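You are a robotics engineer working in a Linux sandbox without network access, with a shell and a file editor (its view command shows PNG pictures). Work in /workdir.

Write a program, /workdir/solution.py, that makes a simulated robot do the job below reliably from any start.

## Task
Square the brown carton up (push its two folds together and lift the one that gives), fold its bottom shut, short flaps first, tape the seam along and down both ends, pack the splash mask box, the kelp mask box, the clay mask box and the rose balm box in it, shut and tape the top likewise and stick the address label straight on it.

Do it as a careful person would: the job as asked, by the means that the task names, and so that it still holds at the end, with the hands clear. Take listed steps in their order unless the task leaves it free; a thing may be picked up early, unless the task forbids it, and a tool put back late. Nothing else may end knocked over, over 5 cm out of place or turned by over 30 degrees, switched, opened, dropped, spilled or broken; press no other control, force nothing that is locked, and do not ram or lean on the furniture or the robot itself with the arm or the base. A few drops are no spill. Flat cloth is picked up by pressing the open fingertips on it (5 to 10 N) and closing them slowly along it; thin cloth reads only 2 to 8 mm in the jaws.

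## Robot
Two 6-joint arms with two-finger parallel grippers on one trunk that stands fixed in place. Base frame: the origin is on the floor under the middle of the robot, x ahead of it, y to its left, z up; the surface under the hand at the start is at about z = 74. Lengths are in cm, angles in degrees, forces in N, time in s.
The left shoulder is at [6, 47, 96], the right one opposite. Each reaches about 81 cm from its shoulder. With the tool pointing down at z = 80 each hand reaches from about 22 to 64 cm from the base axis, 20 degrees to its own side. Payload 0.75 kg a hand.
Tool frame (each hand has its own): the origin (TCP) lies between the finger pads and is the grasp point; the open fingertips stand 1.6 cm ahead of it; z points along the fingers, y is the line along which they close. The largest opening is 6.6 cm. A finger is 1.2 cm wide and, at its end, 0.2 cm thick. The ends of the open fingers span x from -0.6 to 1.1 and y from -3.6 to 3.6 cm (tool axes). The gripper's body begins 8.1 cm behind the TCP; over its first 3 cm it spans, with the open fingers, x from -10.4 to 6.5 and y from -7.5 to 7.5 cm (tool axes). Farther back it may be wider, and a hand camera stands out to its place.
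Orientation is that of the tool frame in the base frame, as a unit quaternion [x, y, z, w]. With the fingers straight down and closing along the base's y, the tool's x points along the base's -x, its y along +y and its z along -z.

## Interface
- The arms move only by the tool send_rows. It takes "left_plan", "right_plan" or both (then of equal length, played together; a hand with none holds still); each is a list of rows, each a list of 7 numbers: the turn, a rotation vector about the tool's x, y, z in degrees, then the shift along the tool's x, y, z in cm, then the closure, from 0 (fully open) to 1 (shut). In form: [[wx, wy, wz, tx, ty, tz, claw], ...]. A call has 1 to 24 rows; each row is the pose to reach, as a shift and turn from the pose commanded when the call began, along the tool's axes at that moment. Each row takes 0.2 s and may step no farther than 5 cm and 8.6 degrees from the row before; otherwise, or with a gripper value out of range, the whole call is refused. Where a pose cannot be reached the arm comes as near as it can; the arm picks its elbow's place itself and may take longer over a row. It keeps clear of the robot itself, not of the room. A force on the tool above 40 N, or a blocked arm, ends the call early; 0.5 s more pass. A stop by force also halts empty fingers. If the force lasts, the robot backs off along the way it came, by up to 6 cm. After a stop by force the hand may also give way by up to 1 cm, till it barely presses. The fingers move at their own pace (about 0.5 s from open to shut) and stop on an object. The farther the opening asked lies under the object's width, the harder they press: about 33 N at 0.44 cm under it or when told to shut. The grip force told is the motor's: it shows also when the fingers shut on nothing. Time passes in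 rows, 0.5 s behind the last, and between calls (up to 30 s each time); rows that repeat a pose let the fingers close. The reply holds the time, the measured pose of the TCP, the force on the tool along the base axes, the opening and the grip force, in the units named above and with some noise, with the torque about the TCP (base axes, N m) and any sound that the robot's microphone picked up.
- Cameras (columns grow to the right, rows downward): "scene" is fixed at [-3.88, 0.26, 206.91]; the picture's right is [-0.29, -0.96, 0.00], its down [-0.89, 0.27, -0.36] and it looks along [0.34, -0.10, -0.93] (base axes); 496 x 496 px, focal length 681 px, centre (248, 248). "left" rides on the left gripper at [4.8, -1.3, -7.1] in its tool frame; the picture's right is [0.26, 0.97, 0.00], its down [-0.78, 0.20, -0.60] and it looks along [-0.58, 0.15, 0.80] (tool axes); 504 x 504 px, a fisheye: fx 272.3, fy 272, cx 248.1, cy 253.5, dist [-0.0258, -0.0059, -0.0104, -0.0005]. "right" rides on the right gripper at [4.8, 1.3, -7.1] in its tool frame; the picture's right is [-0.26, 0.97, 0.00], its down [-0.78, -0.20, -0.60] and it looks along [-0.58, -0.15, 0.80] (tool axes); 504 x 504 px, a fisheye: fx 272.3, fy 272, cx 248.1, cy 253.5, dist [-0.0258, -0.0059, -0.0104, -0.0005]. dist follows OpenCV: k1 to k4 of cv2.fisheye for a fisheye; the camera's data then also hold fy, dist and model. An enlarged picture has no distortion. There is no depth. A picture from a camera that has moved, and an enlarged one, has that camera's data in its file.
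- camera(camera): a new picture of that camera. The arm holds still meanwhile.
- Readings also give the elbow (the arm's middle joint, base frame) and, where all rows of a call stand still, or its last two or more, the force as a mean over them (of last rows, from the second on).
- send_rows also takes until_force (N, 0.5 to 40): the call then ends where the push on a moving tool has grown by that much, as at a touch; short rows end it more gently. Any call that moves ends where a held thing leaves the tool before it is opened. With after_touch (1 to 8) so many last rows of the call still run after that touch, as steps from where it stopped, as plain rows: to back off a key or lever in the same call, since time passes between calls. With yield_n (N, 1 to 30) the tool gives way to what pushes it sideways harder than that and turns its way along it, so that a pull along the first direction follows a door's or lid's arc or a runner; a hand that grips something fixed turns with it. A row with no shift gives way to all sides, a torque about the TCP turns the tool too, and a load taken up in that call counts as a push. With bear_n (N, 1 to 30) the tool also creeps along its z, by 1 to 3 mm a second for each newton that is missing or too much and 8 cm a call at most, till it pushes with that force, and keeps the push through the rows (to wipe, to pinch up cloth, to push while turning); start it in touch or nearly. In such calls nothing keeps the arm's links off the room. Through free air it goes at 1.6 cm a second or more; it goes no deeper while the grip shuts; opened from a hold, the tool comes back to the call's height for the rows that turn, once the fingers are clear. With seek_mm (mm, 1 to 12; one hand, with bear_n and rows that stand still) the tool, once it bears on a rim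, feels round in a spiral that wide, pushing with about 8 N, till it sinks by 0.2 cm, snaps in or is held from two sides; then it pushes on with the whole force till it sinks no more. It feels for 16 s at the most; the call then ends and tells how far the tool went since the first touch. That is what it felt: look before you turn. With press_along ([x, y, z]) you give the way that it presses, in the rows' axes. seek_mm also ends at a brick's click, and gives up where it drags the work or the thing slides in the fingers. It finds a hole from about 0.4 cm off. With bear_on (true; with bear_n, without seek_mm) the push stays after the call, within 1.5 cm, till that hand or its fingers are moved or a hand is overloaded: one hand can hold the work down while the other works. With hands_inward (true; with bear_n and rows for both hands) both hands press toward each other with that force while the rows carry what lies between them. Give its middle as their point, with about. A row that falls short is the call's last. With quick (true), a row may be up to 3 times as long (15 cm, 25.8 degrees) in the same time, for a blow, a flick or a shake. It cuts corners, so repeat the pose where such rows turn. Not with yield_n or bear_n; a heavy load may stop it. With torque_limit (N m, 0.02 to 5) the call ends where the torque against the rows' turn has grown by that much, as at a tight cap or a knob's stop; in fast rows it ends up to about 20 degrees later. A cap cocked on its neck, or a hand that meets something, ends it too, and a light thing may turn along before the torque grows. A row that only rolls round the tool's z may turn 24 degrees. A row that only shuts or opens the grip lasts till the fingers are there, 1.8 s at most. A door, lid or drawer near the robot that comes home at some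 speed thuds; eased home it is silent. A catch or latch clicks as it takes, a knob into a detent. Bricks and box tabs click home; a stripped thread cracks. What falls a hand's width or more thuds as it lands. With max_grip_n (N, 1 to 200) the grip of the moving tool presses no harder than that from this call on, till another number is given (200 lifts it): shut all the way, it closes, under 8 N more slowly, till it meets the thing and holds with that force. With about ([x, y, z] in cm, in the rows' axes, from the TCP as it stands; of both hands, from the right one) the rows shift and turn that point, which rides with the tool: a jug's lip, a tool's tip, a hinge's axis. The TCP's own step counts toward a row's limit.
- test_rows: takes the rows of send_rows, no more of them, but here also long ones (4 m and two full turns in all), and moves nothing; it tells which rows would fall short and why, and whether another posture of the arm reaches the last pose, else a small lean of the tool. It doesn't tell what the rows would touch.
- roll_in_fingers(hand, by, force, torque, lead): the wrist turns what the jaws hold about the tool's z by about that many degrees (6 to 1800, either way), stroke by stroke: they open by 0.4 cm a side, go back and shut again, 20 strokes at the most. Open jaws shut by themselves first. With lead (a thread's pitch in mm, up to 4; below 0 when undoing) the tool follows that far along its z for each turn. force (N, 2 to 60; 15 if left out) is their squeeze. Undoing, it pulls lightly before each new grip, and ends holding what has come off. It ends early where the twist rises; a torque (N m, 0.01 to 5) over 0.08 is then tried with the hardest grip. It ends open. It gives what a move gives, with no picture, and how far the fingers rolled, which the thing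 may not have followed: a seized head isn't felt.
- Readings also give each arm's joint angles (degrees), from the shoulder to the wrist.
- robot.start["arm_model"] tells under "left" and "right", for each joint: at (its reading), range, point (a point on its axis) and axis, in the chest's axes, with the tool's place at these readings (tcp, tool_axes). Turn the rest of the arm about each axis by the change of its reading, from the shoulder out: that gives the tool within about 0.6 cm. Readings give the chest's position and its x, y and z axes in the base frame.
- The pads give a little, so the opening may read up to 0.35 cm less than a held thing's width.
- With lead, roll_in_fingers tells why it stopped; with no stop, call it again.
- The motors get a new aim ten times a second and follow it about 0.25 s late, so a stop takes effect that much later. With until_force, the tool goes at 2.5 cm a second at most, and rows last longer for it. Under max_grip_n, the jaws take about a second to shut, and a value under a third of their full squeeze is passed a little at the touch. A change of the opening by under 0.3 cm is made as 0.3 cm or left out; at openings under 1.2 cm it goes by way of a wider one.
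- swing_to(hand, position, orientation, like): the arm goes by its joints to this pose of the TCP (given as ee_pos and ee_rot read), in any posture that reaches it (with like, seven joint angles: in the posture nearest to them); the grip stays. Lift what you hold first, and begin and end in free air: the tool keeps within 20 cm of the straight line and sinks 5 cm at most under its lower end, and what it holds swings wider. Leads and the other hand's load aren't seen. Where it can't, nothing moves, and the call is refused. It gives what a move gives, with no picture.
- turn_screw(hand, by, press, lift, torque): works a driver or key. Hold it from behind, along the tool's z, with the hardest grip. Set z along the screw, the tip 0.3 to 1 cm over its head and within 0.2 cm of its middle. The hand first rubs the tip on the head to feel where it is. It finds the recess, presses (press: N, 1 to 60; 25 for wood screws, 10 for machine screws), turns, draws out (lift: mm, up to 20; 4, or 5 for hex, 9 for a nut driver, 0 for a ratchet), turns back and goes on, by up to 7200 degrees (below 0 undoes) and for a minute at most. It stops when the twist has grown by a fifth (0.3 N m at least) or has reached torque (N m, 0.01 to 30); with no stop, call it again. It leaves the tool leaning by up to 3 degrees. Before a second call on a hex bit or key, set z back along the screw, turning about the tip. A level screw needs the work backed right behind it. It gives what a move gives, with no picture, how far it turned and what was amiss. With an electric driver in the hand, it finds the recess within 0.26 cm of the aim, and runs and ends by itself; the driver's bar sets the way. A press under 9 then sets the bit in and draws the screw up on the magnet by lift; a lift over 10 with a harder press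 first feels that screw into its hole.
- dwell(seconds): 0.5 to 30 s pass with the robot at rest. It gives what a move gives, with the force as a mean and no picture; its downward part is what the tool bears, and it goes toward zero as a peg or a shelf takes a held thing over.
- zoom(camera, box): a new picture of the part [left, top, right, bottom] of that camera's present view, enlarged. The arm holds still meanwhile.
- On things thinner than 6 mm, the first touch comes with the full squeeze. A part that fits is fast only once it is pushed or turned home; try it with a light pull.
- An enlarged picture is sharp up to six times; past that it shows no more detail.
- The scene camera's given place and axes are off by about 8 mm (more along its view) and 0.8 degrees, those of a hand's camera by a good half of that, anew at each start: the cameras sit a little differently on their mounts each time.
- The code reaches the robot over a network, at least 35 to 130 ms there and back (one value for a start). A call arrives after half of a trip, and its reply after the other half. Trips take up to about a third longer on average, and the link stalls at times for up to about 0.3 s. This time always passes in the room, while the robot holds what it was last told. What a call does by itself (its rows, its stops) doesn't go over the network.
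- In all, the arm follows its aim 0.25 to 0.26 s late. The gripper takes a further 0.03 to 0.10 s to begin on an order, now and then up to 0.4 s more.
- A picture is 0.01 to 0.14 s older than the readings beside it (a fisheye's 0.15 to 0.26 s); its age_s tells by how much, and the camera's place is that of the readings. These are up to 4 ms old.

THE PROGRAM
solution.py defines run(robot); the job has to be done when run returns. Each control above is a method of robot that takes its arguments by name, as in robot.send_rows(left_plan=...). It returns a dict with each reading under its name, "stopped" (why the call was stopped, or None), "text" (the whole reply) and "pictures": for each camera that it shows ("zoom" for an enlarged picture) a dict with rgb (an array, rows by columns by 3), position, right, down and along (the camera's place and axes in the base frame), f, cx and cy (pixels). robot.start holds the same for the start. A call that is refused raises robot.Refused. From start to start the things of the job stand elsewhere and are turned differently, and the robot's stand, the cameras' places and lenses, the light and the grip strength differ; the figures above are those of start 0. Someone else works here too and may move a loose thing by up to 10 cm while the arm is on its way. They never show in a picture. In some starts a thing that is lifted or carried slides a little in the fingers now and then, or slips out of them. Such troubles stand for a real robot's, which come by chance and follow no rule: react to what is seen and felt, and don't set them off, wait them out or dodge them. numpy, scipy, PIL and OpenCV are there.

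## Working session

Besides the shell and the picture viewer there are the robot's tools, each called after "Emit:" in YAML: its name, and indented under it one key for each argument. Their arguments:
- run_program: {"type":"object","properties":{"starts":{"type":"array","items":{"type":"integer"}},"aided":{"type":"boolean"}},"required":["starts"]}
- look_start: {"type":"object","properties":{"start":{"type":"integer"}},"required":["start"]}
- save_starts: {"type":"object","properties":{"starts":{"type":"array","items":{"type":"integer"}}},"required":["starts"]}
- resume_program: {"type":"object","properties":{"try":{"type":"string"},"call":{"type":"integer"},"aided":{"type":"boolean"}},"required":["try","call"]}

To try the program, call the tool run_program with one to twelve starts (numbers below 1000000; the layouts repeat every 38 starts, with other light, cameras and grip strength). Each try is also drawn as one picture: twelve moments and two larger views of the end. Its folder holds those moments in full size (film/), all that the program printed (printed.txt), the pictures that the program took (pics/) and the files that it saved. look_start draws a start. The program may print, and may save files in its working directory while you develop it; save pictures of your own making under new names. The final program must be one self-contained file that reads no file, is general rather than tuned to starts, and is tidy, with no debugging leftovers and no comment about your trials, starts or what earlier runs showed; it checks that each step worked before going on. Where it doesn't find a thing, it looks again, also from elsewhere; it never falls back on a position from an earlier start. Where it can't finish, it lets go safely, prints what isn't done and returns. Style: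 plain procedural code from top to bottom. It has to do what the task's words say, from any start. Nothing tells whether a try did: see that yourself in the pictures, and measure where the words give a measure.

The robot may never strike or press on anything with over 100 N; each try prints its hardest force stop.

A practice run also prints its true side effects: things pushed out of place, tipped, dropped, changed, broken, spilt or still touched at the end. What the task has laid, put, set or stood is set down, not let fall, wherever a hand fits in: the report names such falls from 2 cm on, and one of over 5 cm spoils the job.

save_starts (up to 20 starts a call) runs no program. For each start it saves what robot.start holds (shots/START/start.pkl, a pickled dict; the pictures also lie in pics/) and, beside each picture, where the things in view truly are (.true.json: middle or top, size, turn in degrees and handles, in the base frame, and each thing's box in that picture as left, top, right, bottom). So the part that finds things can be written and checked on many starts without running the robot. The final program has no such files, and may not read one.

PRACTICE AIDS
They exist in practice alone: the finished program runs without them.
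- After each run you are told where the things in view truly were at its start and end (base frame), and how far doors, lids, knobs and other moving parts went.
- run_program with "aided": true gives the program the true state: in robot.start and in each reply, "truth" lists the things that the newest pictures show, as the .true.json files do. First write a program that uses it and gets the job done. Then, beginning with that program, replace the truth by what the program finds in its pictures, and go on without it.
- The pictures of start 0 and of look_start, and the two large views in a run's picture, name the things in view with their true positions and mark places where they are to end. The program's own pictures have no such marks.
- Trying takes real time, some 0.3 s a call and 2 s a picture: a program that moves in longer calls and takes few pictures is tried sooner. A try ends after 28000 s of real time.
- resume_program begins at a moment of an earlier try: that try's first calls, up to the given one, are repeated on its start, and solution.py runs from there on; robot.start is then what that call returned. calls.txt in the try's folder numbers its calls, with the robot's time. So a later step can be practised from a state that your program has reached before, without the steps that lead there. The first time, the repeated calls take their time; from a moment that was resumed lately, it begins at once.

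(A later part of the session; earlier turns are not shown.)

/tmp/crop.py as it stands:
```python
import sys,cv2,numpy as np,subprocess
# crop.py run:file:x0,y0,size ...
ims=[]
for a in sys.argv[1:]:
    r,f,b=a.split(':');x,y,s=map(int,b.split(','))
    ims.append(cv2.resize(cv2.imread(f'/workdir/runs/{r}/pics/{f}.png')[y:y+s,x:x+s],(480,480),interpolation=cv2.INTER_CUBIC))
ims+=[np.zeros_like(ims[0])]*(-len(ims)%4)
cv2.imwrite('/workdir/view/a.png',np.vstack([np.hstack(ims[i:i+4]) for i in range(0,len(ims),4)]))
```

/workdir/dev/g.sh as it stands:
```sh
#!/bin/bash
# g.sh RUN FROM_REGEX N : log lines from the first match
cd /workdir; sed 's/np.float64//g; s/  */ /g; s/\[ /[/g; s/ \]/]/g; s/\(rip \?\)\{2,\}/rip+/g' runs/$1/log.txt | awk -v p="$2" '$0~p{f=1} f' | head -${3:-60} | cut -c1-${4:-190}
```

View /workdir/view/a.png

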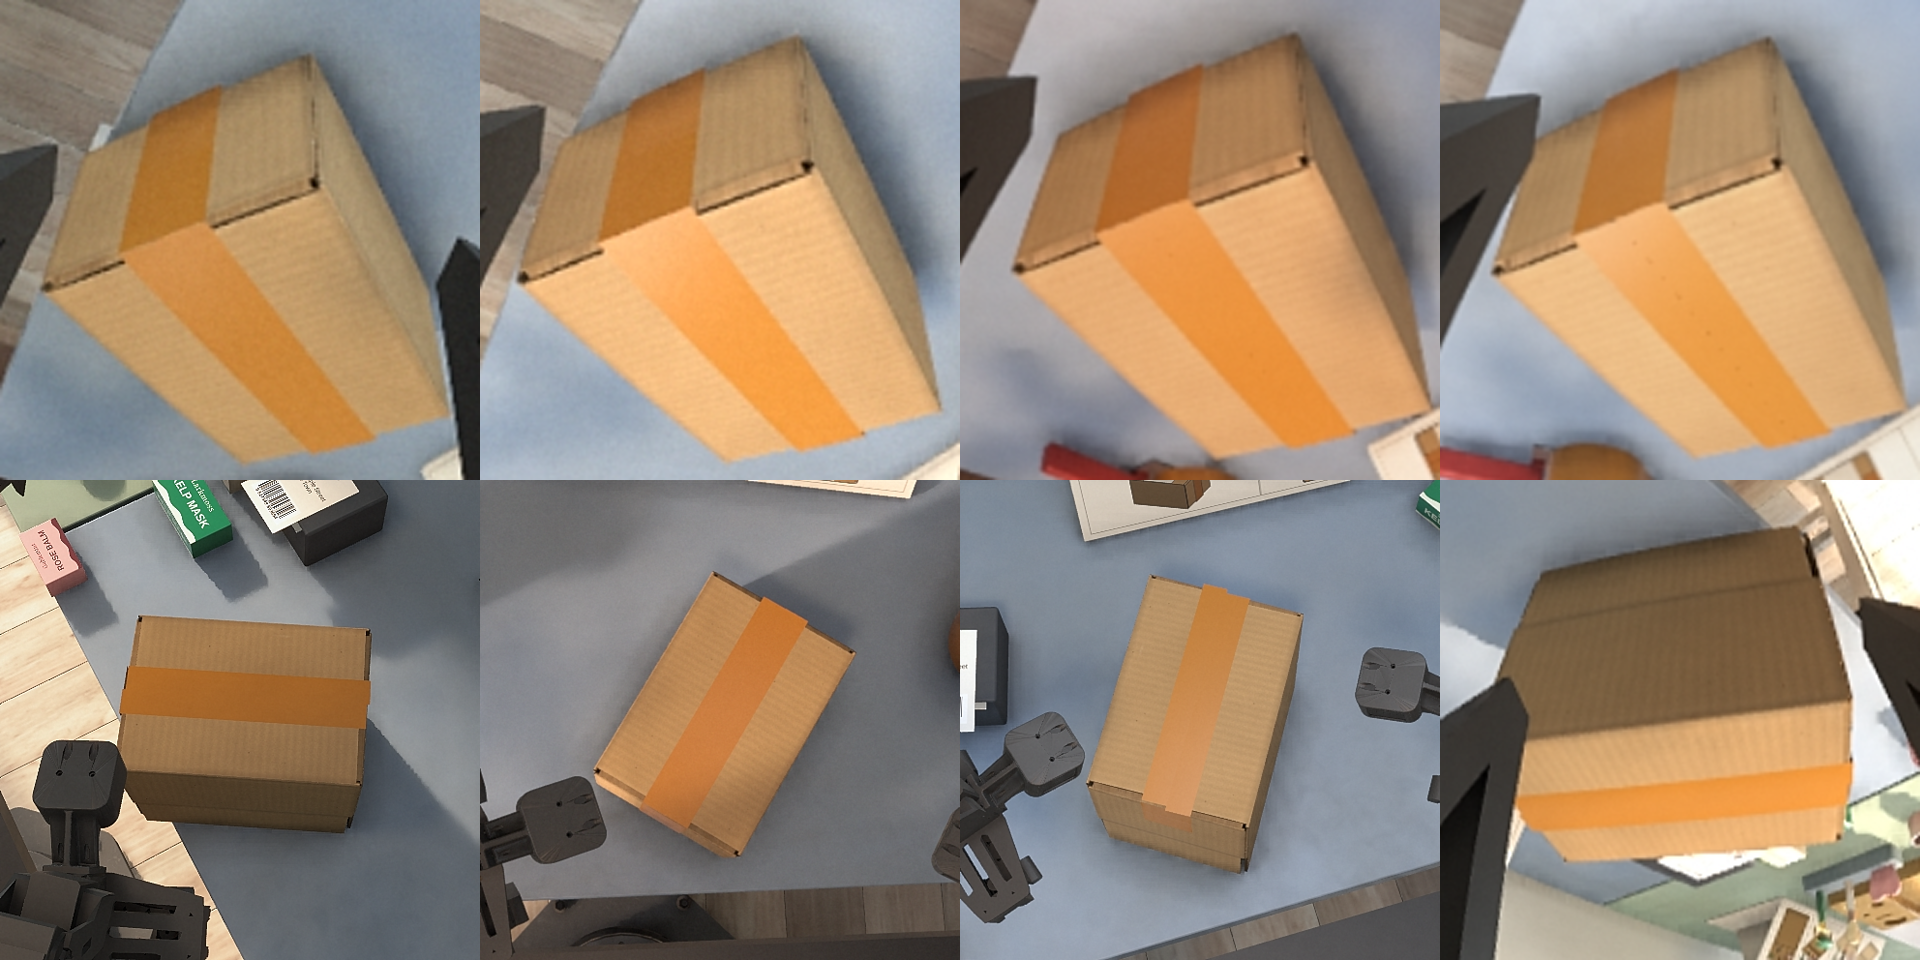

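```bash
cd /workdir; for s in 135 137 138 139 140 141 143 144 145 146 117 114; do echo "## $s grip $(grep -hoE '^[0-9.]+ t[0-9.]+ r tip' runs/130_start$s/log.txt | cut -d' ' -f1 | tr '\n' ' ')"; grep -E "^-1[1-5]\.[0-9] [0-9.]+ (44|54|68|74|80) " runs/130_start$s/log.txt | sed -E 's/ +/ /g; s/\[ /[/g; s/ F .* w / w/; s/ [a-z, ]*$//' | awk '{printf "%s%s", $0, ($2=="1.4"?"\n":" | ")}' | sed -E 's/ax //g; s/mine /m/g' | awk -F'|' '{print $(NF-2) "|" $(NF-1) "|" $NF}' | cut -c1-200; done
```

```text
## 135 grip 100 115 134 24.1 24.7 
 -13.5 4.1 80 r0 [-13.1 -0.1 3.2] L83 [-2. -0.] m[-12.8 0. 3.5] w2.18 | -12.4 4.1 80 r1 [-11.9 -0.3 3.1] L83 [-2. 1.] m[-11.5 0.2 3.8] w2.19 | -11.5 1.4 80 r1 [-11.4 -0.3 0.7] L83 [-1. 1.] m[-11.1 0.2
 -13.5 4.1 80 r0 [-13.7 0. 4.1] L84 [-1. 0.] m[-13.5 0.2 4.2] w2.18 | -12.4 4.1 80 r1 [-12.6 0.1 4.1] L84 [-1. 0.] m[-12.2 0.5 4.6] w2.18 | -12.2 1.4 80 r2 [-12.6 -0.5 1.2] L82 [-2. -1.] m[-12. 0.2 2.
## 137 grip 100 115 134 29.9 
 -13.5 4.1 80 r0 [-13.6 -0. 4.4] L83 [1. -1.] m[-13.2 0.4 4.3] w2.18 | -12.4 4.1 80 r1 [-13.1 -0.2 4.1] L83 [1. -1.] m[-12.6 0.5 4.5] w2.18 | -12.4 1.4 80 r2 [-13. -0.9 1.5] L82 [-1. -1.] m[-12.4 -0. 
## 138 grip 100 115 134 23.4 22.8 
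 -13.5 4.1 80 r0 [-13.6 -0.5 4.1] L83 [-1. -1.] m[-13.3 0.2 4.3] w2.18 | -12.4 4.1 80 r1 [-13.1 -3.3 2.2] L78 [-13. -5.] m[-11.5 0.2 4.4] w2.28 | -11.5 1.4 80 r0 [-13.2 -5.3 -0.8] L75 [-21. -8.] m[-10
 -13.5 4.1 74 r0 [-13.4 0.1 3.3] L75 [1. -0.] m[-12.8 0.3 4.2] w2.16 | -12.4 4.1 74 r1 [-12.7 -0.4 2.1] L72 [-1. -2.] m[-11.4 0.1 4.4] w2.23 | -11.4 1.4 68 r1 [-13. -3. -1.4] L62 [-15. -8.] m[-10.4 -0
## 139 grip 100 115 134 30.7 30.8 
 -13.5 4.1 80 r0 [-13.9 -1. 2.9] L81 [-2. 1.] m[-13.4 0.2 3.6] w2.19 | -12.4 4.1 80 r1 [-13.2 -1. 2.5] L81 [-2. -0.] m[-12.3 0.4 3.8] w2.19 | -12.3 1.4 80 r1 [-13.1 -1.5 0.1] L80 [-4. -1.] m[-12.1 0.4
 -13.5 4.1 74 r0 [-13.8 -0.9 2.7] L76 [1. 0.] m[-12.9 0.1 3.3] w2.19 | -12.4 4.1 74 r1 [-13. -1.4 1.7] L72 [-3. -2.] m[-11.2 0.2 4. ] w2.22 | -11.2 1.4 68 r1 [-13.1 -2.2 -1.3] L64 [-6. -3.] m[-10.8 -0
## 140 grip 100 115 134 26.2 26.4 26.8 
 -13.5 4.1 80 r0 [-13.8 0.3 4.6] L86 [-0. -1.] m[-13.4 0.5 4.4] w2.18 | -12.4 4.1 80 r1 [-12.9 -0.2 4.4] L86 [-0. -1.] m[-12.5 0.2 4.5] w2.18 | -12.4 1.4 80 r1 [-12.9 -0.3 1.8] L85 [-1. -1.] m[-12.4 0
 -13.5 4.1 74 r0 [-13. 0.3 5.3] L83 [0. -1.] m[-12.8 0.5 4.6] w2.17 | -12.4 4.1 74 r1 [-9.9 -0.1 6.4] L85 [-2. -0.] m[-9.8 0.3 5.8] w2.17 | -11.2 1.4 68 r1 [-7.9 -0.2 6.5] L86 [-1. 1.] m[-8.6 0. 3.9] 
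 -13.5 4.1 74 r0 [-13.7 -0.5 3.2] L77 [-1. 0.] m[-12.7 0.3 3.5] w2.18 | -12.4 4.1 74 r1 [-13.1 -0.6 3.1] L76 [-1. 0.] m[-11.9 0.4 4. ] w2.18 | -11.9 1.4 68 r1 [-13.1 -1. -0.4] L67 [-1. 1.] m[-11.3 -0.
## 141 grip 100 115 134 33.5 32.8 32.7 
 -13.5 4.1 80 r0 [-13.9 -0.3 4.3] L85 [-1. -1.] m[-13.3 0.3 4.2] w2.18 | -12.4 4.1 80 r1 [-12.8 -0.2 4.2] L85 [-1. -1.] m[-12.1 0.5 4.4] w2.18 | -12.1 1.4 80 r2 [-12.5 -0.8 1.5] L85 [-1. -0.] m[-11.8 
 -13.5 4.1 74 r0 [-13.2 -0.5 3.3] L78 [-2. -0.] m[-12.5 0.1 3.4] w2.18 | -12.4 4.1 74 r1 [-12.9 -0.5 3. ] L77 [-1. 0.] m[-11.9 0.3 3.7] w2.18 | -11.9 1.4 68 r2 [-12.9 -0.9 0. ] L69 [-1. 1.] m[-11.7 -0
 -13.5 4.1 74 r0 [-13.9 -0.7 3.4] L77 [-2. -0.] m[-12.8 0.3 3.5] w2.18 | -12.4 4.1 74 r1 [-12.8 -0.9 2.9] L76 [-2. 0.] m[-11.6 0.2 3.6] w2.18 | -11.6 1.4 68 r1 [-12.9 -1.8 -0.1] L68 [-4. 0.] m[-11.2 -
## 143 grip 100 115 134 30.8 30.4 30.1 
 -13.5 4.1 80 r0 [-13.3 0.1 3.9] L85 [-0. -0.] m[-13. 0.4 3.9] w2.18 | -12.4 4.1 80 r1 [-12.3 0.1 3.8] L84 [0. -0.] m[-12. 0.3 4.2] w2.18 | -12.0 1.4 80 r2 [-12.2 -0.4 1.1] L83 [-0. -0.] m[-11.8 0. 1.
 -13.5 4.1 74 r0 [-12.9 -0.3 3.1] L79 [-0. -0.] m[-12.6 0.1 3.2] w2.18 | -12.4 4.1 74 r1 [-12.2 -0.3 3.2] L78 [0. 1.] m[-11.9 0.3 3.6] w2.18 | -11.9 1.4 68 r2 [-12.2 -0.7 0. ] L70 [0. 1.] m[-11.5 -0.2
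 -13.5 4.1 74 r0 [-13.3 -0.5 2.9] L77 [-0. 1.] m[-12.8 0.1 3.4] w2.18 | -12.4 4.1 74 r1 [-12.2 -0.3 3.2] L77 [-0. -0.] m[-11.7 0.3 3.9] w2.18 | -11.7 1.4 68 r1 [-12.2 -0.8 0.2] L69 [-0. 1.] m[-11.3 -0
## 144 grip 100 115 134 32.7 32.2 
 -13.5 4.1 80 r0 [-13.6 0. 4.5] L85 [-1. -1.] m[-13.2 0.4 4.3] w2.16 | -12.4 4.1 80 r1 [-12.5 -0.1 4.1] L84 [-1. -1.] m[-12. 0.5 4.4] w2.16 | -12.0 1.4 80 r2 [-12.2 -0.5 1.6] L84 [-1. -1.] m[-11.7 0.1
 -13.5 4.1 74 r0 [-13.3 -0.1 4.3] L79 [-1. -1.] m[-13. 0.5 4.2] w2.2 | -12.4 4.1 74 r1 [-12.4 -0.1 4.3] L79 [-1. -1.] m[-12. 0.4 4.5] w2.2 | -12.0 1.4 68 r2 [-12.4 -0.6 0.9] L70 [-1. -0.] m[-11.7 -0. 
## 145 grip 100 115 134 33.4 32.7 32.4 
 -13.5 4.1 80 r0 [-14.1 -0.7 3.5] L83 [-1. -0.] m[-13.3 0.4 3.6] w2.18 | -12.4 4.1 80 r1 [-12.6 -0.7 3.4] L83 [-2. 0.] m[-11.7 0.3 3.9] w2.18 | -11.7 1.4 80 r1 [-12.5 -0.8 0.7] L81 [-1. 0.] m[-11.4 0.
 -13.5 4.1 74 r0 [-12.9 -0.5 4.5] L81 [-0. 1.] m[-12.7 0.3 4. ] w2.18 | -12.4 4.1 74 r1 [-12.6 -0.6 4.2] L80 [-0. 1.] m[-12.1 0.4 4.3] w2.18 | -12.1 1.4 68 r1 [-12.6 -1.2 1.1] L72 [-1. 2.] m[-12. -0.2
 -13.5 4.1 74 r0 [-12.9 -0.3 4.8] L82 [0. 0.] m[-12.7 0.4 4. ] w2.18 | -12.4 4.1 74 r1 [-12.5 -0.6 4.3] L80 [0. 1.] m[-12.1 0.4 4.4] w2.18 | -12.1 1.4 68 r2 [-12.3 -1.2 1.1] L72 [-0. 1.] m[-11.8 -0.2 
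## 146 grip 100 115 134 19.8 20.0 20.0 20.0 
 -13.5 4.1 80 r0 [-12.9 0. 4.1] L84 [-1. 0.] m[-12.9 0.3 4.2] w2.18 | -12.4 4.1 80 r1 [-12.3 -0.2 3.4] L82 [-1. -1.] m[-12.1 0.3 4.5] w2.21 | -12.1 1.4 80 r1 [-12.4 -1.2 0.4] L80 [-5. -3.] m[-11.8 0. 
 -13.5 4.1 74 r0 [-13.2 -0.1 3.8] L77 [-2. -0.] m[-13. 0.4 4.2] w2.18 | -12.4 4.1 74 r1 [-12.3 -0.2 2.9] L75 [-2. -0.] m[-11.8 0.3 4.2] w2.24 | -11.8 1.4 68 r2 [-12.3 -0.6 -0.6] L65 [-2. 1.] m[-10.9 -
 -13.5 4.1 74 r0 [-12.9 -0.3 3.3] L77 [-3. -0.] m[-12.6 0.2 3.8] w2.18 | -12.4 4.1 74 r1 [-12.2 -0.4 2.7] L75 [-2. 1.] m[-11.7 0.1 3.9] w2.24 | -11.7 1.4 68 r2 [-12.2 -0.2 -0.8] L65 [-1. 1.] m[-10.9 -
 -13.5 4.1 74 r0 [-13.1 -0.5 3.1] L77 [-2. -0.] m[-12.9 0.1 3.6] w2.17 | -12.4 4.1 74 r1 [-12.4 -1.8 1. ] L71 [-9. -3.] m[-10.9 0.2 3.8] w2.3 | -11.2 1.4 68 r0 [-12.6 -3.9 -2.1] L61 [-18. -4.] m[-9.7 
## 117 grip 100 115 134 21.7 
 -13.5 4.1 80 r0 [-12.7 0.5 4.3] L84 [0. 0.] m[-13.1 0.4 4.2] w2.18 | -12.4 4.1 80 r1 [-12.2 0.5 3.4] L82 [0. 0.] m[-12.2 0.3 4.4] w2.21 | -12.2 1.4 80 r1 [-12.1 0.1 0.3] L80 [0. 1.] m[-12. -0. 1.7] w
## 114 grip 100 115 134 23.2 24.0 24.3 23.9 24.0 
 -13.5 4.1 80 r0 [-13.5 -0. 3.1] L83 [0. -0.] m[-13.1 0.1 3.9] w2.18 | -12.4 4.1 80 r1 [-13. -0.3 2.5] L81 [-1. -0.] m[-12.3 0.4 4.2] w2.22 | -12.3 1.4 80 r1 [-12.8 -0.8 -0.1] L80 [-2. -0.] m[-12. -0.
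 -13.5 4.1 80 r0 [-13.2 0.2 3.7] L84 [0. -0.] m[-13.1 0.3 4. ] w2.18 | -12.4 4.1 80 r1 [-12.8 0.1 3.4] L83 [1. 0.] m[-12.5 0.3 4.5] w2.22 | -12.4 1.4 80 r1 [-12.8 -0.8 0.6] L81 [-1. 0.] m[-12.2 -0. 1.
 -13.5 4.1 74 r0 [-13.2 -0. 3.7] L78 [-1. -0.] m[-13.1 0.4 4.2] w2.18 | -12.4 4.1 74 r1 [-12.6 -0.1 3.4] L77 [-0. 0.] m[-12. 0.3 4.4] w2.22 | -12.0 1.4 68 r2 [-12.6 -0.6 -0.5] L66 [-1. 1.] m[-11.2 -0.
 -13.5 4.1 74 r0 [-13.5 0.1 3.8] L78 [-1. -0.] m[-13. 0.5 4.3] w2.2 | -12.4 4.1 74 r1 [-12.6 -0.1 3.2] L76 [-0. 0.] m[-11.8 0.2 4.5] w2.2 | -11.8 1.4 68 r1 [-12.6 -0.4 -0.4] L65 [0. 1.] m[-11. -0.1 1.
 -13.5 4.1 74 r0 [-13.7 -0.9 2.9] L75 [-3. 1.] m[-12.9 0.2 3.9] w2.18 | -12.4 4.1 74 r0 [-12.8 -1.4 1.3] L70 [-6. -1.] m[-11.1 0.1 4.2] w2.24 | -11.2 1.4 68 r0 [-13. -4.2 -1.7] L61 [-18. -3.] m[-9.9 -
```

```bash
cd /workdir; grep -B9 "TROUBLE the tape gun caught" runs/130_start140/log.txt | sed -E 's/(rip)+/r+/g' | cut -c1-130; grep -E "gun fit|gripped|drooped" runs/130_start146/log.txt | tail -14 | cut -c1-150
```

```text
9.0 6.8 -5 r1 [ 9.7 -0.7  6.4] L0 ax [-1. -0.] mine [ 9.  -0.2  7.1] F [3. 2. 4.] w 2.18 ipr+
9.0 6.8 -5 r0 [ 9.2 -1.2  6.6] L0 ax [1. 1.] mine [ 8.5 -0.6  7.1] F [-1. -1. -4.] w 2.17 ipr+
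-2.0 6.8 -5 r4 [-2.2 -0.7  6.4] L-1 ax [0. 0.] mine [-2.7 -0.1  7. ] F [2. 2. 1.] w 2.17 ipr+
  ! 1735.5 {'heard': 'r+, r+'}
-11.3 6.8 44 r3 [-11.4  -0.1   6.9] L49 ax [-1. -1.] mine [-11.7   0.2   6.6] F [ 3. -2. -4.] w 2.17 r+, r+
-13.0 7.0 54 r0 [-12.2   0.3   8.2] L62 ax [ 0. -1.] mine [-12.3   0.4   7.7] F [ 3. -3. -3.] w 2.17 r+, r+
-13.5 4.1 74 r0 [-13.    0.3   5.3] L83 ax [ 0. -1.] mine [-12.8   0.5   4.6] F [ 3. -2. -4.] w 2.17 r+, r+
-12.4 4.1 74 r1 [-9.9 -0.1  6.4] L85 ax [-2. -0.] mine [-9.8  0.3  5.8] F [-2.  3. -1.] w 2.17 , r+
-11.2 1.4 68 r1 [-7.9 -0.2  6.5] L86 ax [-1.  1.] mine [-8.6  0.   3.9] F [-3.  2.  2.] w 2.34 ipr+
TROUBLE the tape gun caught on something 1757.5
  gun fit [ 2.23  4.75 -6.68  0.37 -0.08  0.42] 0.63
  gun fit [-0.09 -0.3   1.12  0.16 -0.03 -0.04] 0.65
gripped t1536.6 r tip[ 48.69 -50.83  74.96] lag[-0.36 -0.13 -0.24] r[ 0.  -0.2  0.1] push[0. 0. 0.] F[ 1.1 -0.3  0.5] w2.2 q[  -4.   27.  118.  -10.  
drooped 25 t1538.6 r tip[ 48.32 -50.71  83.62] lag[-0.   -0.25  0.33] r[-0.2  0.3 -0. ] push[0. 0. 2.] F[ 0.8 -0.3 -4. ] w2.2 q[  -3.   14.  117.   -6
  gun fit [-0.64  5.07  1.25  0.42  0.06  0.68] 0.60
  gun fit [0.49 0.11 0.02 0.05 0.09 0.09] 0.67
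gripped t1717.9 r tip[ 49.14 -51.5   75.11] lag[-0.73  0.03 -0.39] r[ 0.3 -0.9 -0.7] push[0. 0. 0.] F[-0.5  0.6  1.5] w2.18 q[  -5.   27.  118.   -9. 
drooped 25 t1719.6 r tip[ 48.68 -51.67  83.93] lag[-0.18  0.37 -0.43] r[ 0.3 -0.7 -0.5] push[0. 0. 2.] F[ 0.1  0.9 -5.3] w2.2 q[  -5.   14.  116.   -5
  gun fit [0.5  6.12 0.72 0.29 0.02 0.87] 0.58
  gun fit [ 0.17 -0.06  0.25  0.02  0.06  0.05] 0.69
gripped t1898.9 r tip[ 48.08 -51.25  74.6 ] lag[-0.02 -0.18  0.12] r[-0.1 -0.1  0. ] push[0. 0. 0.] F[0.3 0.3 2.4] w2.18 q[  -4.   27.  120.  -12.   1
drooped 25 t1900.9 r tip[ 47.85 -51.21  83.77] lag[ 0.15 -0.31  0.19] r[-0.1  0.3  0.3] push[0. 0. 2.] F[ 0.3  0.4 -5.8] w2.18 q[  -4.   13.  118.   -
  gun fit [-0.28  3.27  1.38  0.44  0.05  0.55] 0.61
  gun fit [-0.36  0.11 -0.07  0.1   0.11  0.06] 0.65
```

```bash
cd /workdir; tail -22 runs/130_start135/log.txt | sed -E 's/(rip)+/r+/g' | cut -c1-170; ls runs/130_start135/pics | sort -n | grep png | tail -48 | tr '\n' ' '; grep -n "" runs/130_start135/calls.txt | awk '$2>1150 && $2<1200' | head -30 | tr '\n' ';'
```

```text
 t1131.8 l tip[ 43.98  -4.55 101.58] lag[-0.16 -0.02 -0.3 ] r[-0.5  0.1 -0.1] push[0. 0. 0.] F[-0.3  0.1 -1.6] w0.0 q[ 41.  42.  45.  44.  70. -97.] 
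 t1131.8 r tip[ 22.66   3.55 117.44] lag[0.17 0.34 0.21] r[-1.  -2.6  0.4] push[-0.4 -0.7  4. ] F[ 0.1 -3.4 -6.7] w2.24 q[ 86.  15.  59. -39.  76.  16.] 
  ! 1163.1 {'stopped': 'stopped in row 2 (right hand): the held thing left the tool; the commanded pose is now the measured one'}
TROUBLE the gun slipped out of the fingers 1163.1
 t1163.1 l tip[ 32.22  56.56 107.23] lag[0. 0. 0.] r[0. 0. 0.] push[0. 0. 0.] F[-0.2 -0.5  0.3] w1.6 q[-22. -21. 106.   2.  86.  -1.] stopped in row 2 (right hand):
 t1163.1 r tip[ 51.5  -60.53  81.62] lag[0. 0. 0.] r[0. 0. 0.] push[0. 0. 0.] F[ 0.2 -0.8  0.9] w0.0 q[-26.  23. 112.  45.  29. 108.] stopped in row 2 (right hand):
see 1189.6 [ 43.43 -10.87 -31.8 ] corner 88.1 [ 48.  97. 101. 111.] 0.46
   true 1189.6 C[39.0, -17.7, 87.1]y-33t90 fbf=90 kbf=90 kw=91 lbf=90 lw=89 rbf=92 rw=89
find gun None 0.56 next ['0.27'] cpu 101
find gun None 0.42 next ['0.29'] cpu 156
find gun None 0.42 next ['0.35'] cpu 215
TROUBLE the gun is not to be seen 1321.3
 t1321.3 l tip[ 32.72  56.88 107.76] lag[ 0.27 -0.06 -0.24] r[-0.1 -0.5  0.4] push[0. 0. 0.] F[-0.2  0.7  0.5] w6.59 q[-20. -21. 105.   0.  85.  -0.] 
 t1321.3 r tip[ 32.95 -56.77 107.8 ] lag[ 0.04 -0.05 -0.27] r[-0.1 -0.4  0.1] push[0. 0. 0.] F[ 2.6 -0.2  0.9] w6.59 q[-20. -20. 105.   0.  85.  -0.] 
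see 1368.7 [ 43.41 -10.88 -31.74] corner 88.1 [ 45.  96. 101. 112.] 0.45
   true 1368.7 C[39.0, -17.7, 87.1]y-33t90 fbf=90 kbf=90 kw=91 lbf=90 lw=89 rbf=92 rw=89
find gun None 0.56 next ['0.24'] cpu 239
find gun None 0.42 next ['0.29'] cpu 296
find gun None 0.42 next ['0.32'] cpu 354
TROUBLE the gun is not to be seen 1502.9
 t1502.9 l tip[ 32.67  56.74 107.7 ] lag[ 0.32  0.08 -0.18] r[-0.1 -0.7  0.2] push[0. 0. 0.] F[0.3 0.  0.5] w6.59 q[-20. -21. 106.   0.  85.   0.] 
 t1502.9 r tip[ 32.92 -56.92 107.99] lag[ 0.07  0.09 -0.47] r[-0.2 -0.3 -0.2] push[0. 0. 0.] F[ 1.4  0.4 -0.2] w6.59 q[-20. -20. 104.  -0.  86.  -0.] 
825_right.png 826_left.png 830_scene.png 831_right.png 832_left.png 840_scene.png 841_right.png 842_left.png 877_zoom.png 878_left.png 879_right.png 880_scene.png 883_zoom.png 887_right.png 890_right.png 893_right.png 897_zoom.png 901_left.png 905_left.png 908_left.png 912_zoom.png 916_right.png 919_right.png 922_right.png 926_zoom.png 930_right.png 933_right.png 936_right.png 949_zoom.png 950_left.png 951_right.png 952_scene.png 955_zoom.png 959_right.png 962_right.png 965_right.png 969_zoom.png 973_left.png 976_left.png 979_left.png 984_zoom.png 988_right.png 991_right.png 994_right.png 998_zoom.png 1002_right.png 1005_right.png 1008_right.png 814:814 1155.0 s send_rows;815:815 1160.5 s send_rows;816:816 1161.7 s send_rows;817:817 1163.1 s send_rows;818:818 1164.7 s dwell;819:819 1165.8 s send_rows;820:820 1167.3 s send_rows;821:821 1168.2 s send_rows;822:822 1169.0 s send_rows;823:823 1169.9 s send_rows;824:824 1171.3 s send_rows;825:825 1172.1 s send_rows;826:826 1173.2 s send_rows;827:827 1178.7 s send_rows;828:828 1182.9 s send_rows;829:829 1184.2 s send_rows;830:830 1187.0 s send_rows;831:831 1188.4 s send_rows;832:832 1189.6 s dwell;833:833 1189.7 s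 zoom;834:834 1189.9 s camera;835:835 1190.0 s camera;
```

```bash
cd /workdir; python3 /tmp/crop.py 130_start135:883_zoom:0,0,496 130_start135:887_right:100,100,300 130_start135:890_right:100,100,300 130_start135:893_right:100,100,300
```

```text
(no output)
```

View /workdir/view/a.png

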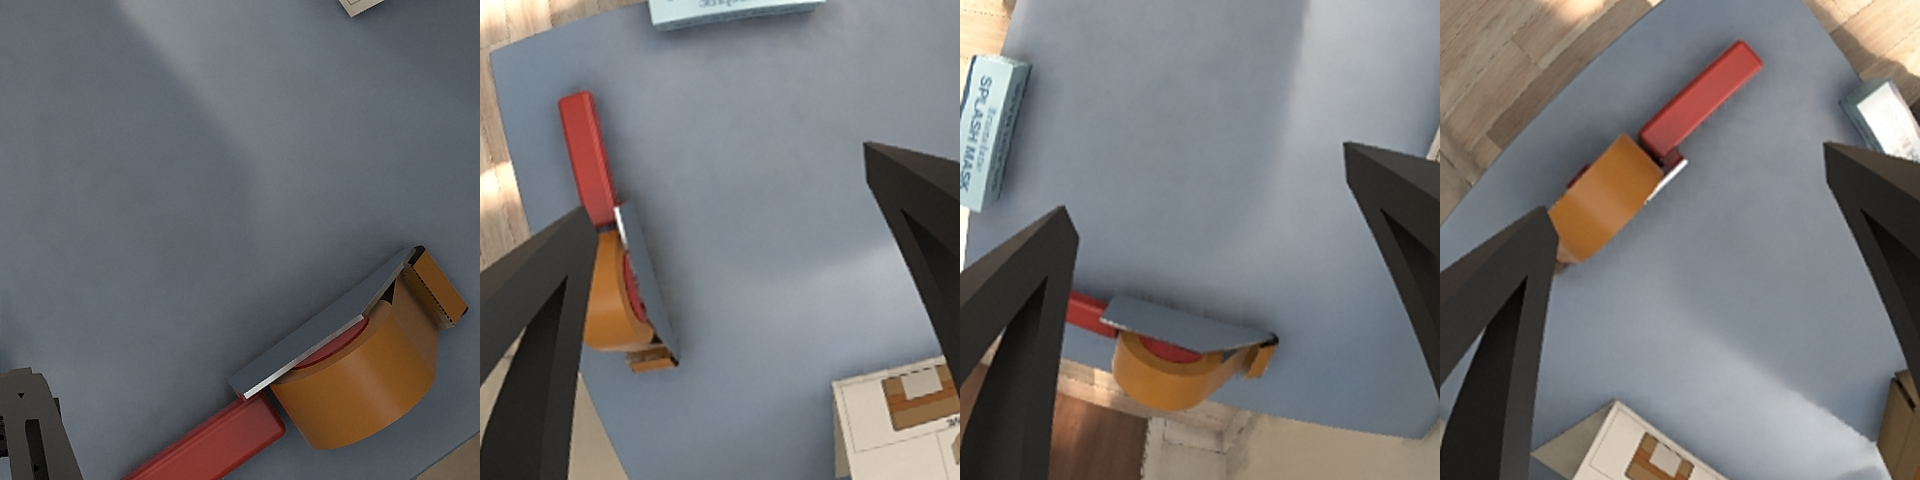

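```bash
cd /workdir; dev/g.sh 130_start137 "== 6" 62 170
```

```text
== 6 pack the boxes 989.6 cpu 93
slide [37. -2. -18.] room 1.7 [-0.14 15.94 0.]
0 span -0.2 [-0.37 -0.31 0.23] [-0.41 0.32 0.25]
 1008.7 C[40.9, -14.1, 79.7]y-180t90 fbf=90 kbf=90 kw=92 lbf=90 lw=88 rbf=90
2 span -0.2 [-0.32 -0.22 -0.11] [-0.19 0.35 0.31]
 1012.0 C[34.1, -9.6, 79.7]y162t89 fbf=90 kbf=90 kw=92 lbf=90 lw=88 rbf=90
see 1026.5 [36.86 -2.04 -18.08] corner 92.1 [-0. -0. -0. 0.] 0.59
 true 1026.5 C[33.9, -9.7, 79.7]y161t90 fbf=90 kbf=90 kw=92 rbf=90 rw=88
crease spreading_way ['1.3', '3.3']
bent t1054.3 l tip[42.94 10.31 87.72] lag[-0.28 -0.38 -0.15] r[-0.6 0.3 0.6] push[2.1 0.4 -9.] F[2.3 -4.4 4.7] w0.0 q[46. 18. 107. -8. 18. 40.] 
 t1054.3 r tip[31.1 -14.18 87.6] lag[-0.04 0.18 -0.03] r[0.4 -0.8 -0.1] push[1.7 0.7 -7.6] F[2. 2. 3.9] w0.0 q[35. 23. 100. 37. 71. 31.] 
 1054.3 C[32.9, -9.3, 79.7]y154t90 fbf=90 ftf=-72 kbf=90 ktf=-73 kw=92 lw=88 rw=88
see 1099.3 [36.76 -2. -25.16] corner 91.5 [-42. 0. -42. 0.] 0.60
 true 1099.3 C[32.8, -9.4, 79.7]y154t90 fbf=90 ftf=-42 kbf=90 ktf=-42 kw=92 rbf=90 rw=88
pack splash mask box 24 ('right', array([0. , 4.7 , 0.74, 0. , 20.]))
confirm 1109.2 splash True [29.98 -41.93 88.92] d [-0.02 0.11 -0.] 0.59
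in t1131.6 r tip[38.41 1.27 79.33] lag[-0.17 -0.13 -0.37] r[0.2 -0.3 -0.2] push[0. 0. 0.] F[-1.4 -3.4 -0.3] w4.65 q[58. 42. 78. -9. 39. 91.] 
see 1146.5 [36.81 -1.94 -25.14] corner 91.5 [-41. 0. -42. 0.] 0.60
 true 1146.5 C[32.9, -9.3, 79.7]y154t90 fbf=90 ftf=-41 kbf=90 ktf=-42 kw=92 rbf=90 rw=88
packed splash mask box [0. 4.7 0.74 0. 20.] expected [38.76 2.25 -25.16] seen [39.08 2.54 -24.47] 0.72 [38.4, 2.1, 77.1]
pack kelp mask box 25 ('left', array([0. , -3.4 , 0.74, 0. , -16.]))
confirm 1158.1 kelp m True [51.01 32.44 181.41] d [0.01 0.48 1.5] 0.58
missed t1161.6 l tip[51.14 31.34 77.31] lag[-0.13 1.1 -1.3] r[-1.2 -1.2 -0.8] push[0. 0. 0.] F[-2.3 -4. 14.8] w6.59 q[18. 41. 80. 4. 64. -164.] 
pack kelp mask box 25 ('left', array([0. , -3.4 , 0.74, 0. , -16.]))
find kelp mask box [50.74 30.2 5.06 -0.06 -0.35 -0.71] 0.74 next ['0.40'] cpu 100
confirm 1194.3 kelp m False [50.74 30.2 5.06] d [-0.27 -2.24 -176.35] 0.30
pack kelp mask box 30 ('left', array([0. , -3.4 , 0.74, 0. , -16.]))
confirm 1203.7 kelp m True [50.74 30.23 5.03] d [0. 0.03 -0.03] 0.66
in t1223.3 l tip[36.08 -4.16 79.02] lag[-0.3 0.03 -0.29] r[0.1 -0.6 0.2] push[0. 0. 0.] F[-1.1 3.6 -1.2] w3.47 q[58. 44. 75. 6. 39. 31.] 
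see 1236.5 [36.81 -1.93 -25.13] corner 91.5 [-41. 0. -42. 0.] 0.60
 true 1236.5 C[32.9, -9.3, 79.7]y154t90 fbf=90 ftf=-41 kbf=90 ktf=-42 kw=92 rbf=90 rw=88
packed kelp mask box [0. -3.4 0.74 0. -16.] expected [35.37 -5.02 -25.14] seen [35.61 -4.65 -26.55] 0.71 [34.8, -5.0, 77.5]
pack clay mask box 32 ('left', array([0. , 3.95, 5.44, 90. , 0.]))
confirm 1245.7 clay m True [48.02 22.68 67.65] d [0.04 -0.02 -0.7] 0.60
in t1261.8 l tip[38.52 1.62 81.96] lag[-0.03 0.03 -0.11] r[-0.3 0.4 0.2] push[0. 0. 0.] F[-0.6 -0.6 -1.1] w5.53 q[54. 50. 54. 0. 76. -61.] 
see 1274.7 [36.82 -1.95 -25.17] corner 91.6 [-43. 0. -42. 0.] 0.60
 true 1274.7 C[32.9, -9.3, 79.7]y154t90 fbf=90 ftf=-41 kbf=90 ktf=-42 kw=92 lw=88 rbf=90 rw=88
packed clay mask box [0. 3.95 5.44 90. 0.] expected [38.49 1.65 64.87] seen [38.58 1.73 65.48] 0.69 [37.9, 1.4, 81.7]
pack rose balm box 29 ('left', array([0. , -2.85, 6.24, 90. , 0.]))
confirm 1285.2 rose b True [36.32 26.39 24.11] d [0.25 -0.53 -0.78] 0.55
in t1306.4 l tip[35.88 -4.6 81.82] lag[-0.27 0.08 -0.57] r[-0.2 0.3 0.] push[0. 0. 0.] F[-2.6 5.1 0.2] w4.63 q[60. 66. 23. 0. 91. -55.] 
see 1319.4 [36.81 -1.93 -25.16] corner 91.5 [-41. 0. -42. 0.] 0.60
 true 1319.4 C[32.9, -9.3, 79.7]y154t90 fbf=90 ftf=-41 ktf=-42 kw=92 lw=88 rbf=90 rw=88
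packed rose balm box [0. -2.85 6.24 90. 0.] expected [35.61 -4.53 64.83] seen [35.79 -4.73 65.87] 0.67 [35.0, -5.1, 81.8]
== 7 fold the top shut 1321.9 cpu 104
crease short_way ['7.0', '2.5']
bent t1352.9 l tip[30.56 1.14 82.34] lag[-0.93 0.3 -1.01] r[-1.6 -0.7 0.7] push[-6.1 3.8 -5.9] F[9.1 -4.4 13.2] w0.0 q[65. 34. 84. -8. 53. -135.] 
 t1352.9 r tip[43.12 -4.33 82.12] lag[0.86 -0.98 -0.79] r[0.5 -0.1 1.4] push[1.7 -5. -8.6] F[-6.5 4.9 11.] w0.0 q[45. 54. 46. 10. 82. 67.] 
 1352.9 C[32.9, -9.3, 79.7]y154t90 fbf=90 kbf=90 kw=92 lbf=90 ltf=128 lw=88 rbf=90 rtf=128 rw=88
see 1430.3 [36.78 -1.98 -25.35] corner 91.9 [-42. 83. -43. 77.] 0.62
 true 1430.3 C[32.9, -9.3, 79.7]y154t90 fbf=90 ftf=-41 ktf=-42 kw=92 lbf=90 ltf=82 lw=88 rbf=90 rtf=77 rw=88
crease long_way ['0.7', '5.9']
 ! 1453.9 {'stopped': 'stopped in row 1 (right hand): the force on the tool passed its limit at 41 N (the readings are from after the stop); the commanded pose is now the
 ! 1456.5 {'stopped': 'stopped in row 1 (right hand): the force on the tool passed its limit at 46 N (the readings are from after the stop); the commanded pose is now the
 ! 1458.2 {'stopped': 'stopped in row 6 (right hand): the force on the tool passed its limit at 46 N (the readings are from after the stop); the commanded pose is now the
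 ! 1460.0 {'stopped': 'stopped in row 6 (right hand): the force on the tool passed its limit at 46 N (the readings are from after the stop); the commanded pose is now the
bent t1460.0 l tip[43.4 4.94 90.64] lag[0. 0. 0.] r[0. 0. 0.] push[0. 0. 0.] F[-0.2 1.5 1.5] w0.0 q[52. 22. 97. -26. 24. 58.] stopped in row 6 (right hand):
 t1460.0 r tip[35.71 -6.46 90.25] lag[0. 0. 0.] r[0. 0. 0.] push[0. 0. 0.] F[-2.3 -3. 3.6] w0.0 q[44. 20. 96. 33. 49. 46.] stopped in row 6 (right hand):
 1460.0 C[34.7, -8.4, 79.7]y151t90 fbf=90 ftf=20 ktf=14 kw=91 lbf=90 ltf=83 lw=89 rbf=90 rtf=80 rw=89
see 1473.1 [39.09 -1.27 -27.9] corner 90.7 [4. 82. 1. 76.] 0.56
 true 1473.1 C[34.7, -8.4, 79.7]y151t90 fbf=90 ftf=4 kw=91 lbf=90 ltf=82 lw=89 rbf=90 rtf=77 rw=89
crease long_way ['1.1', '6.1']
```

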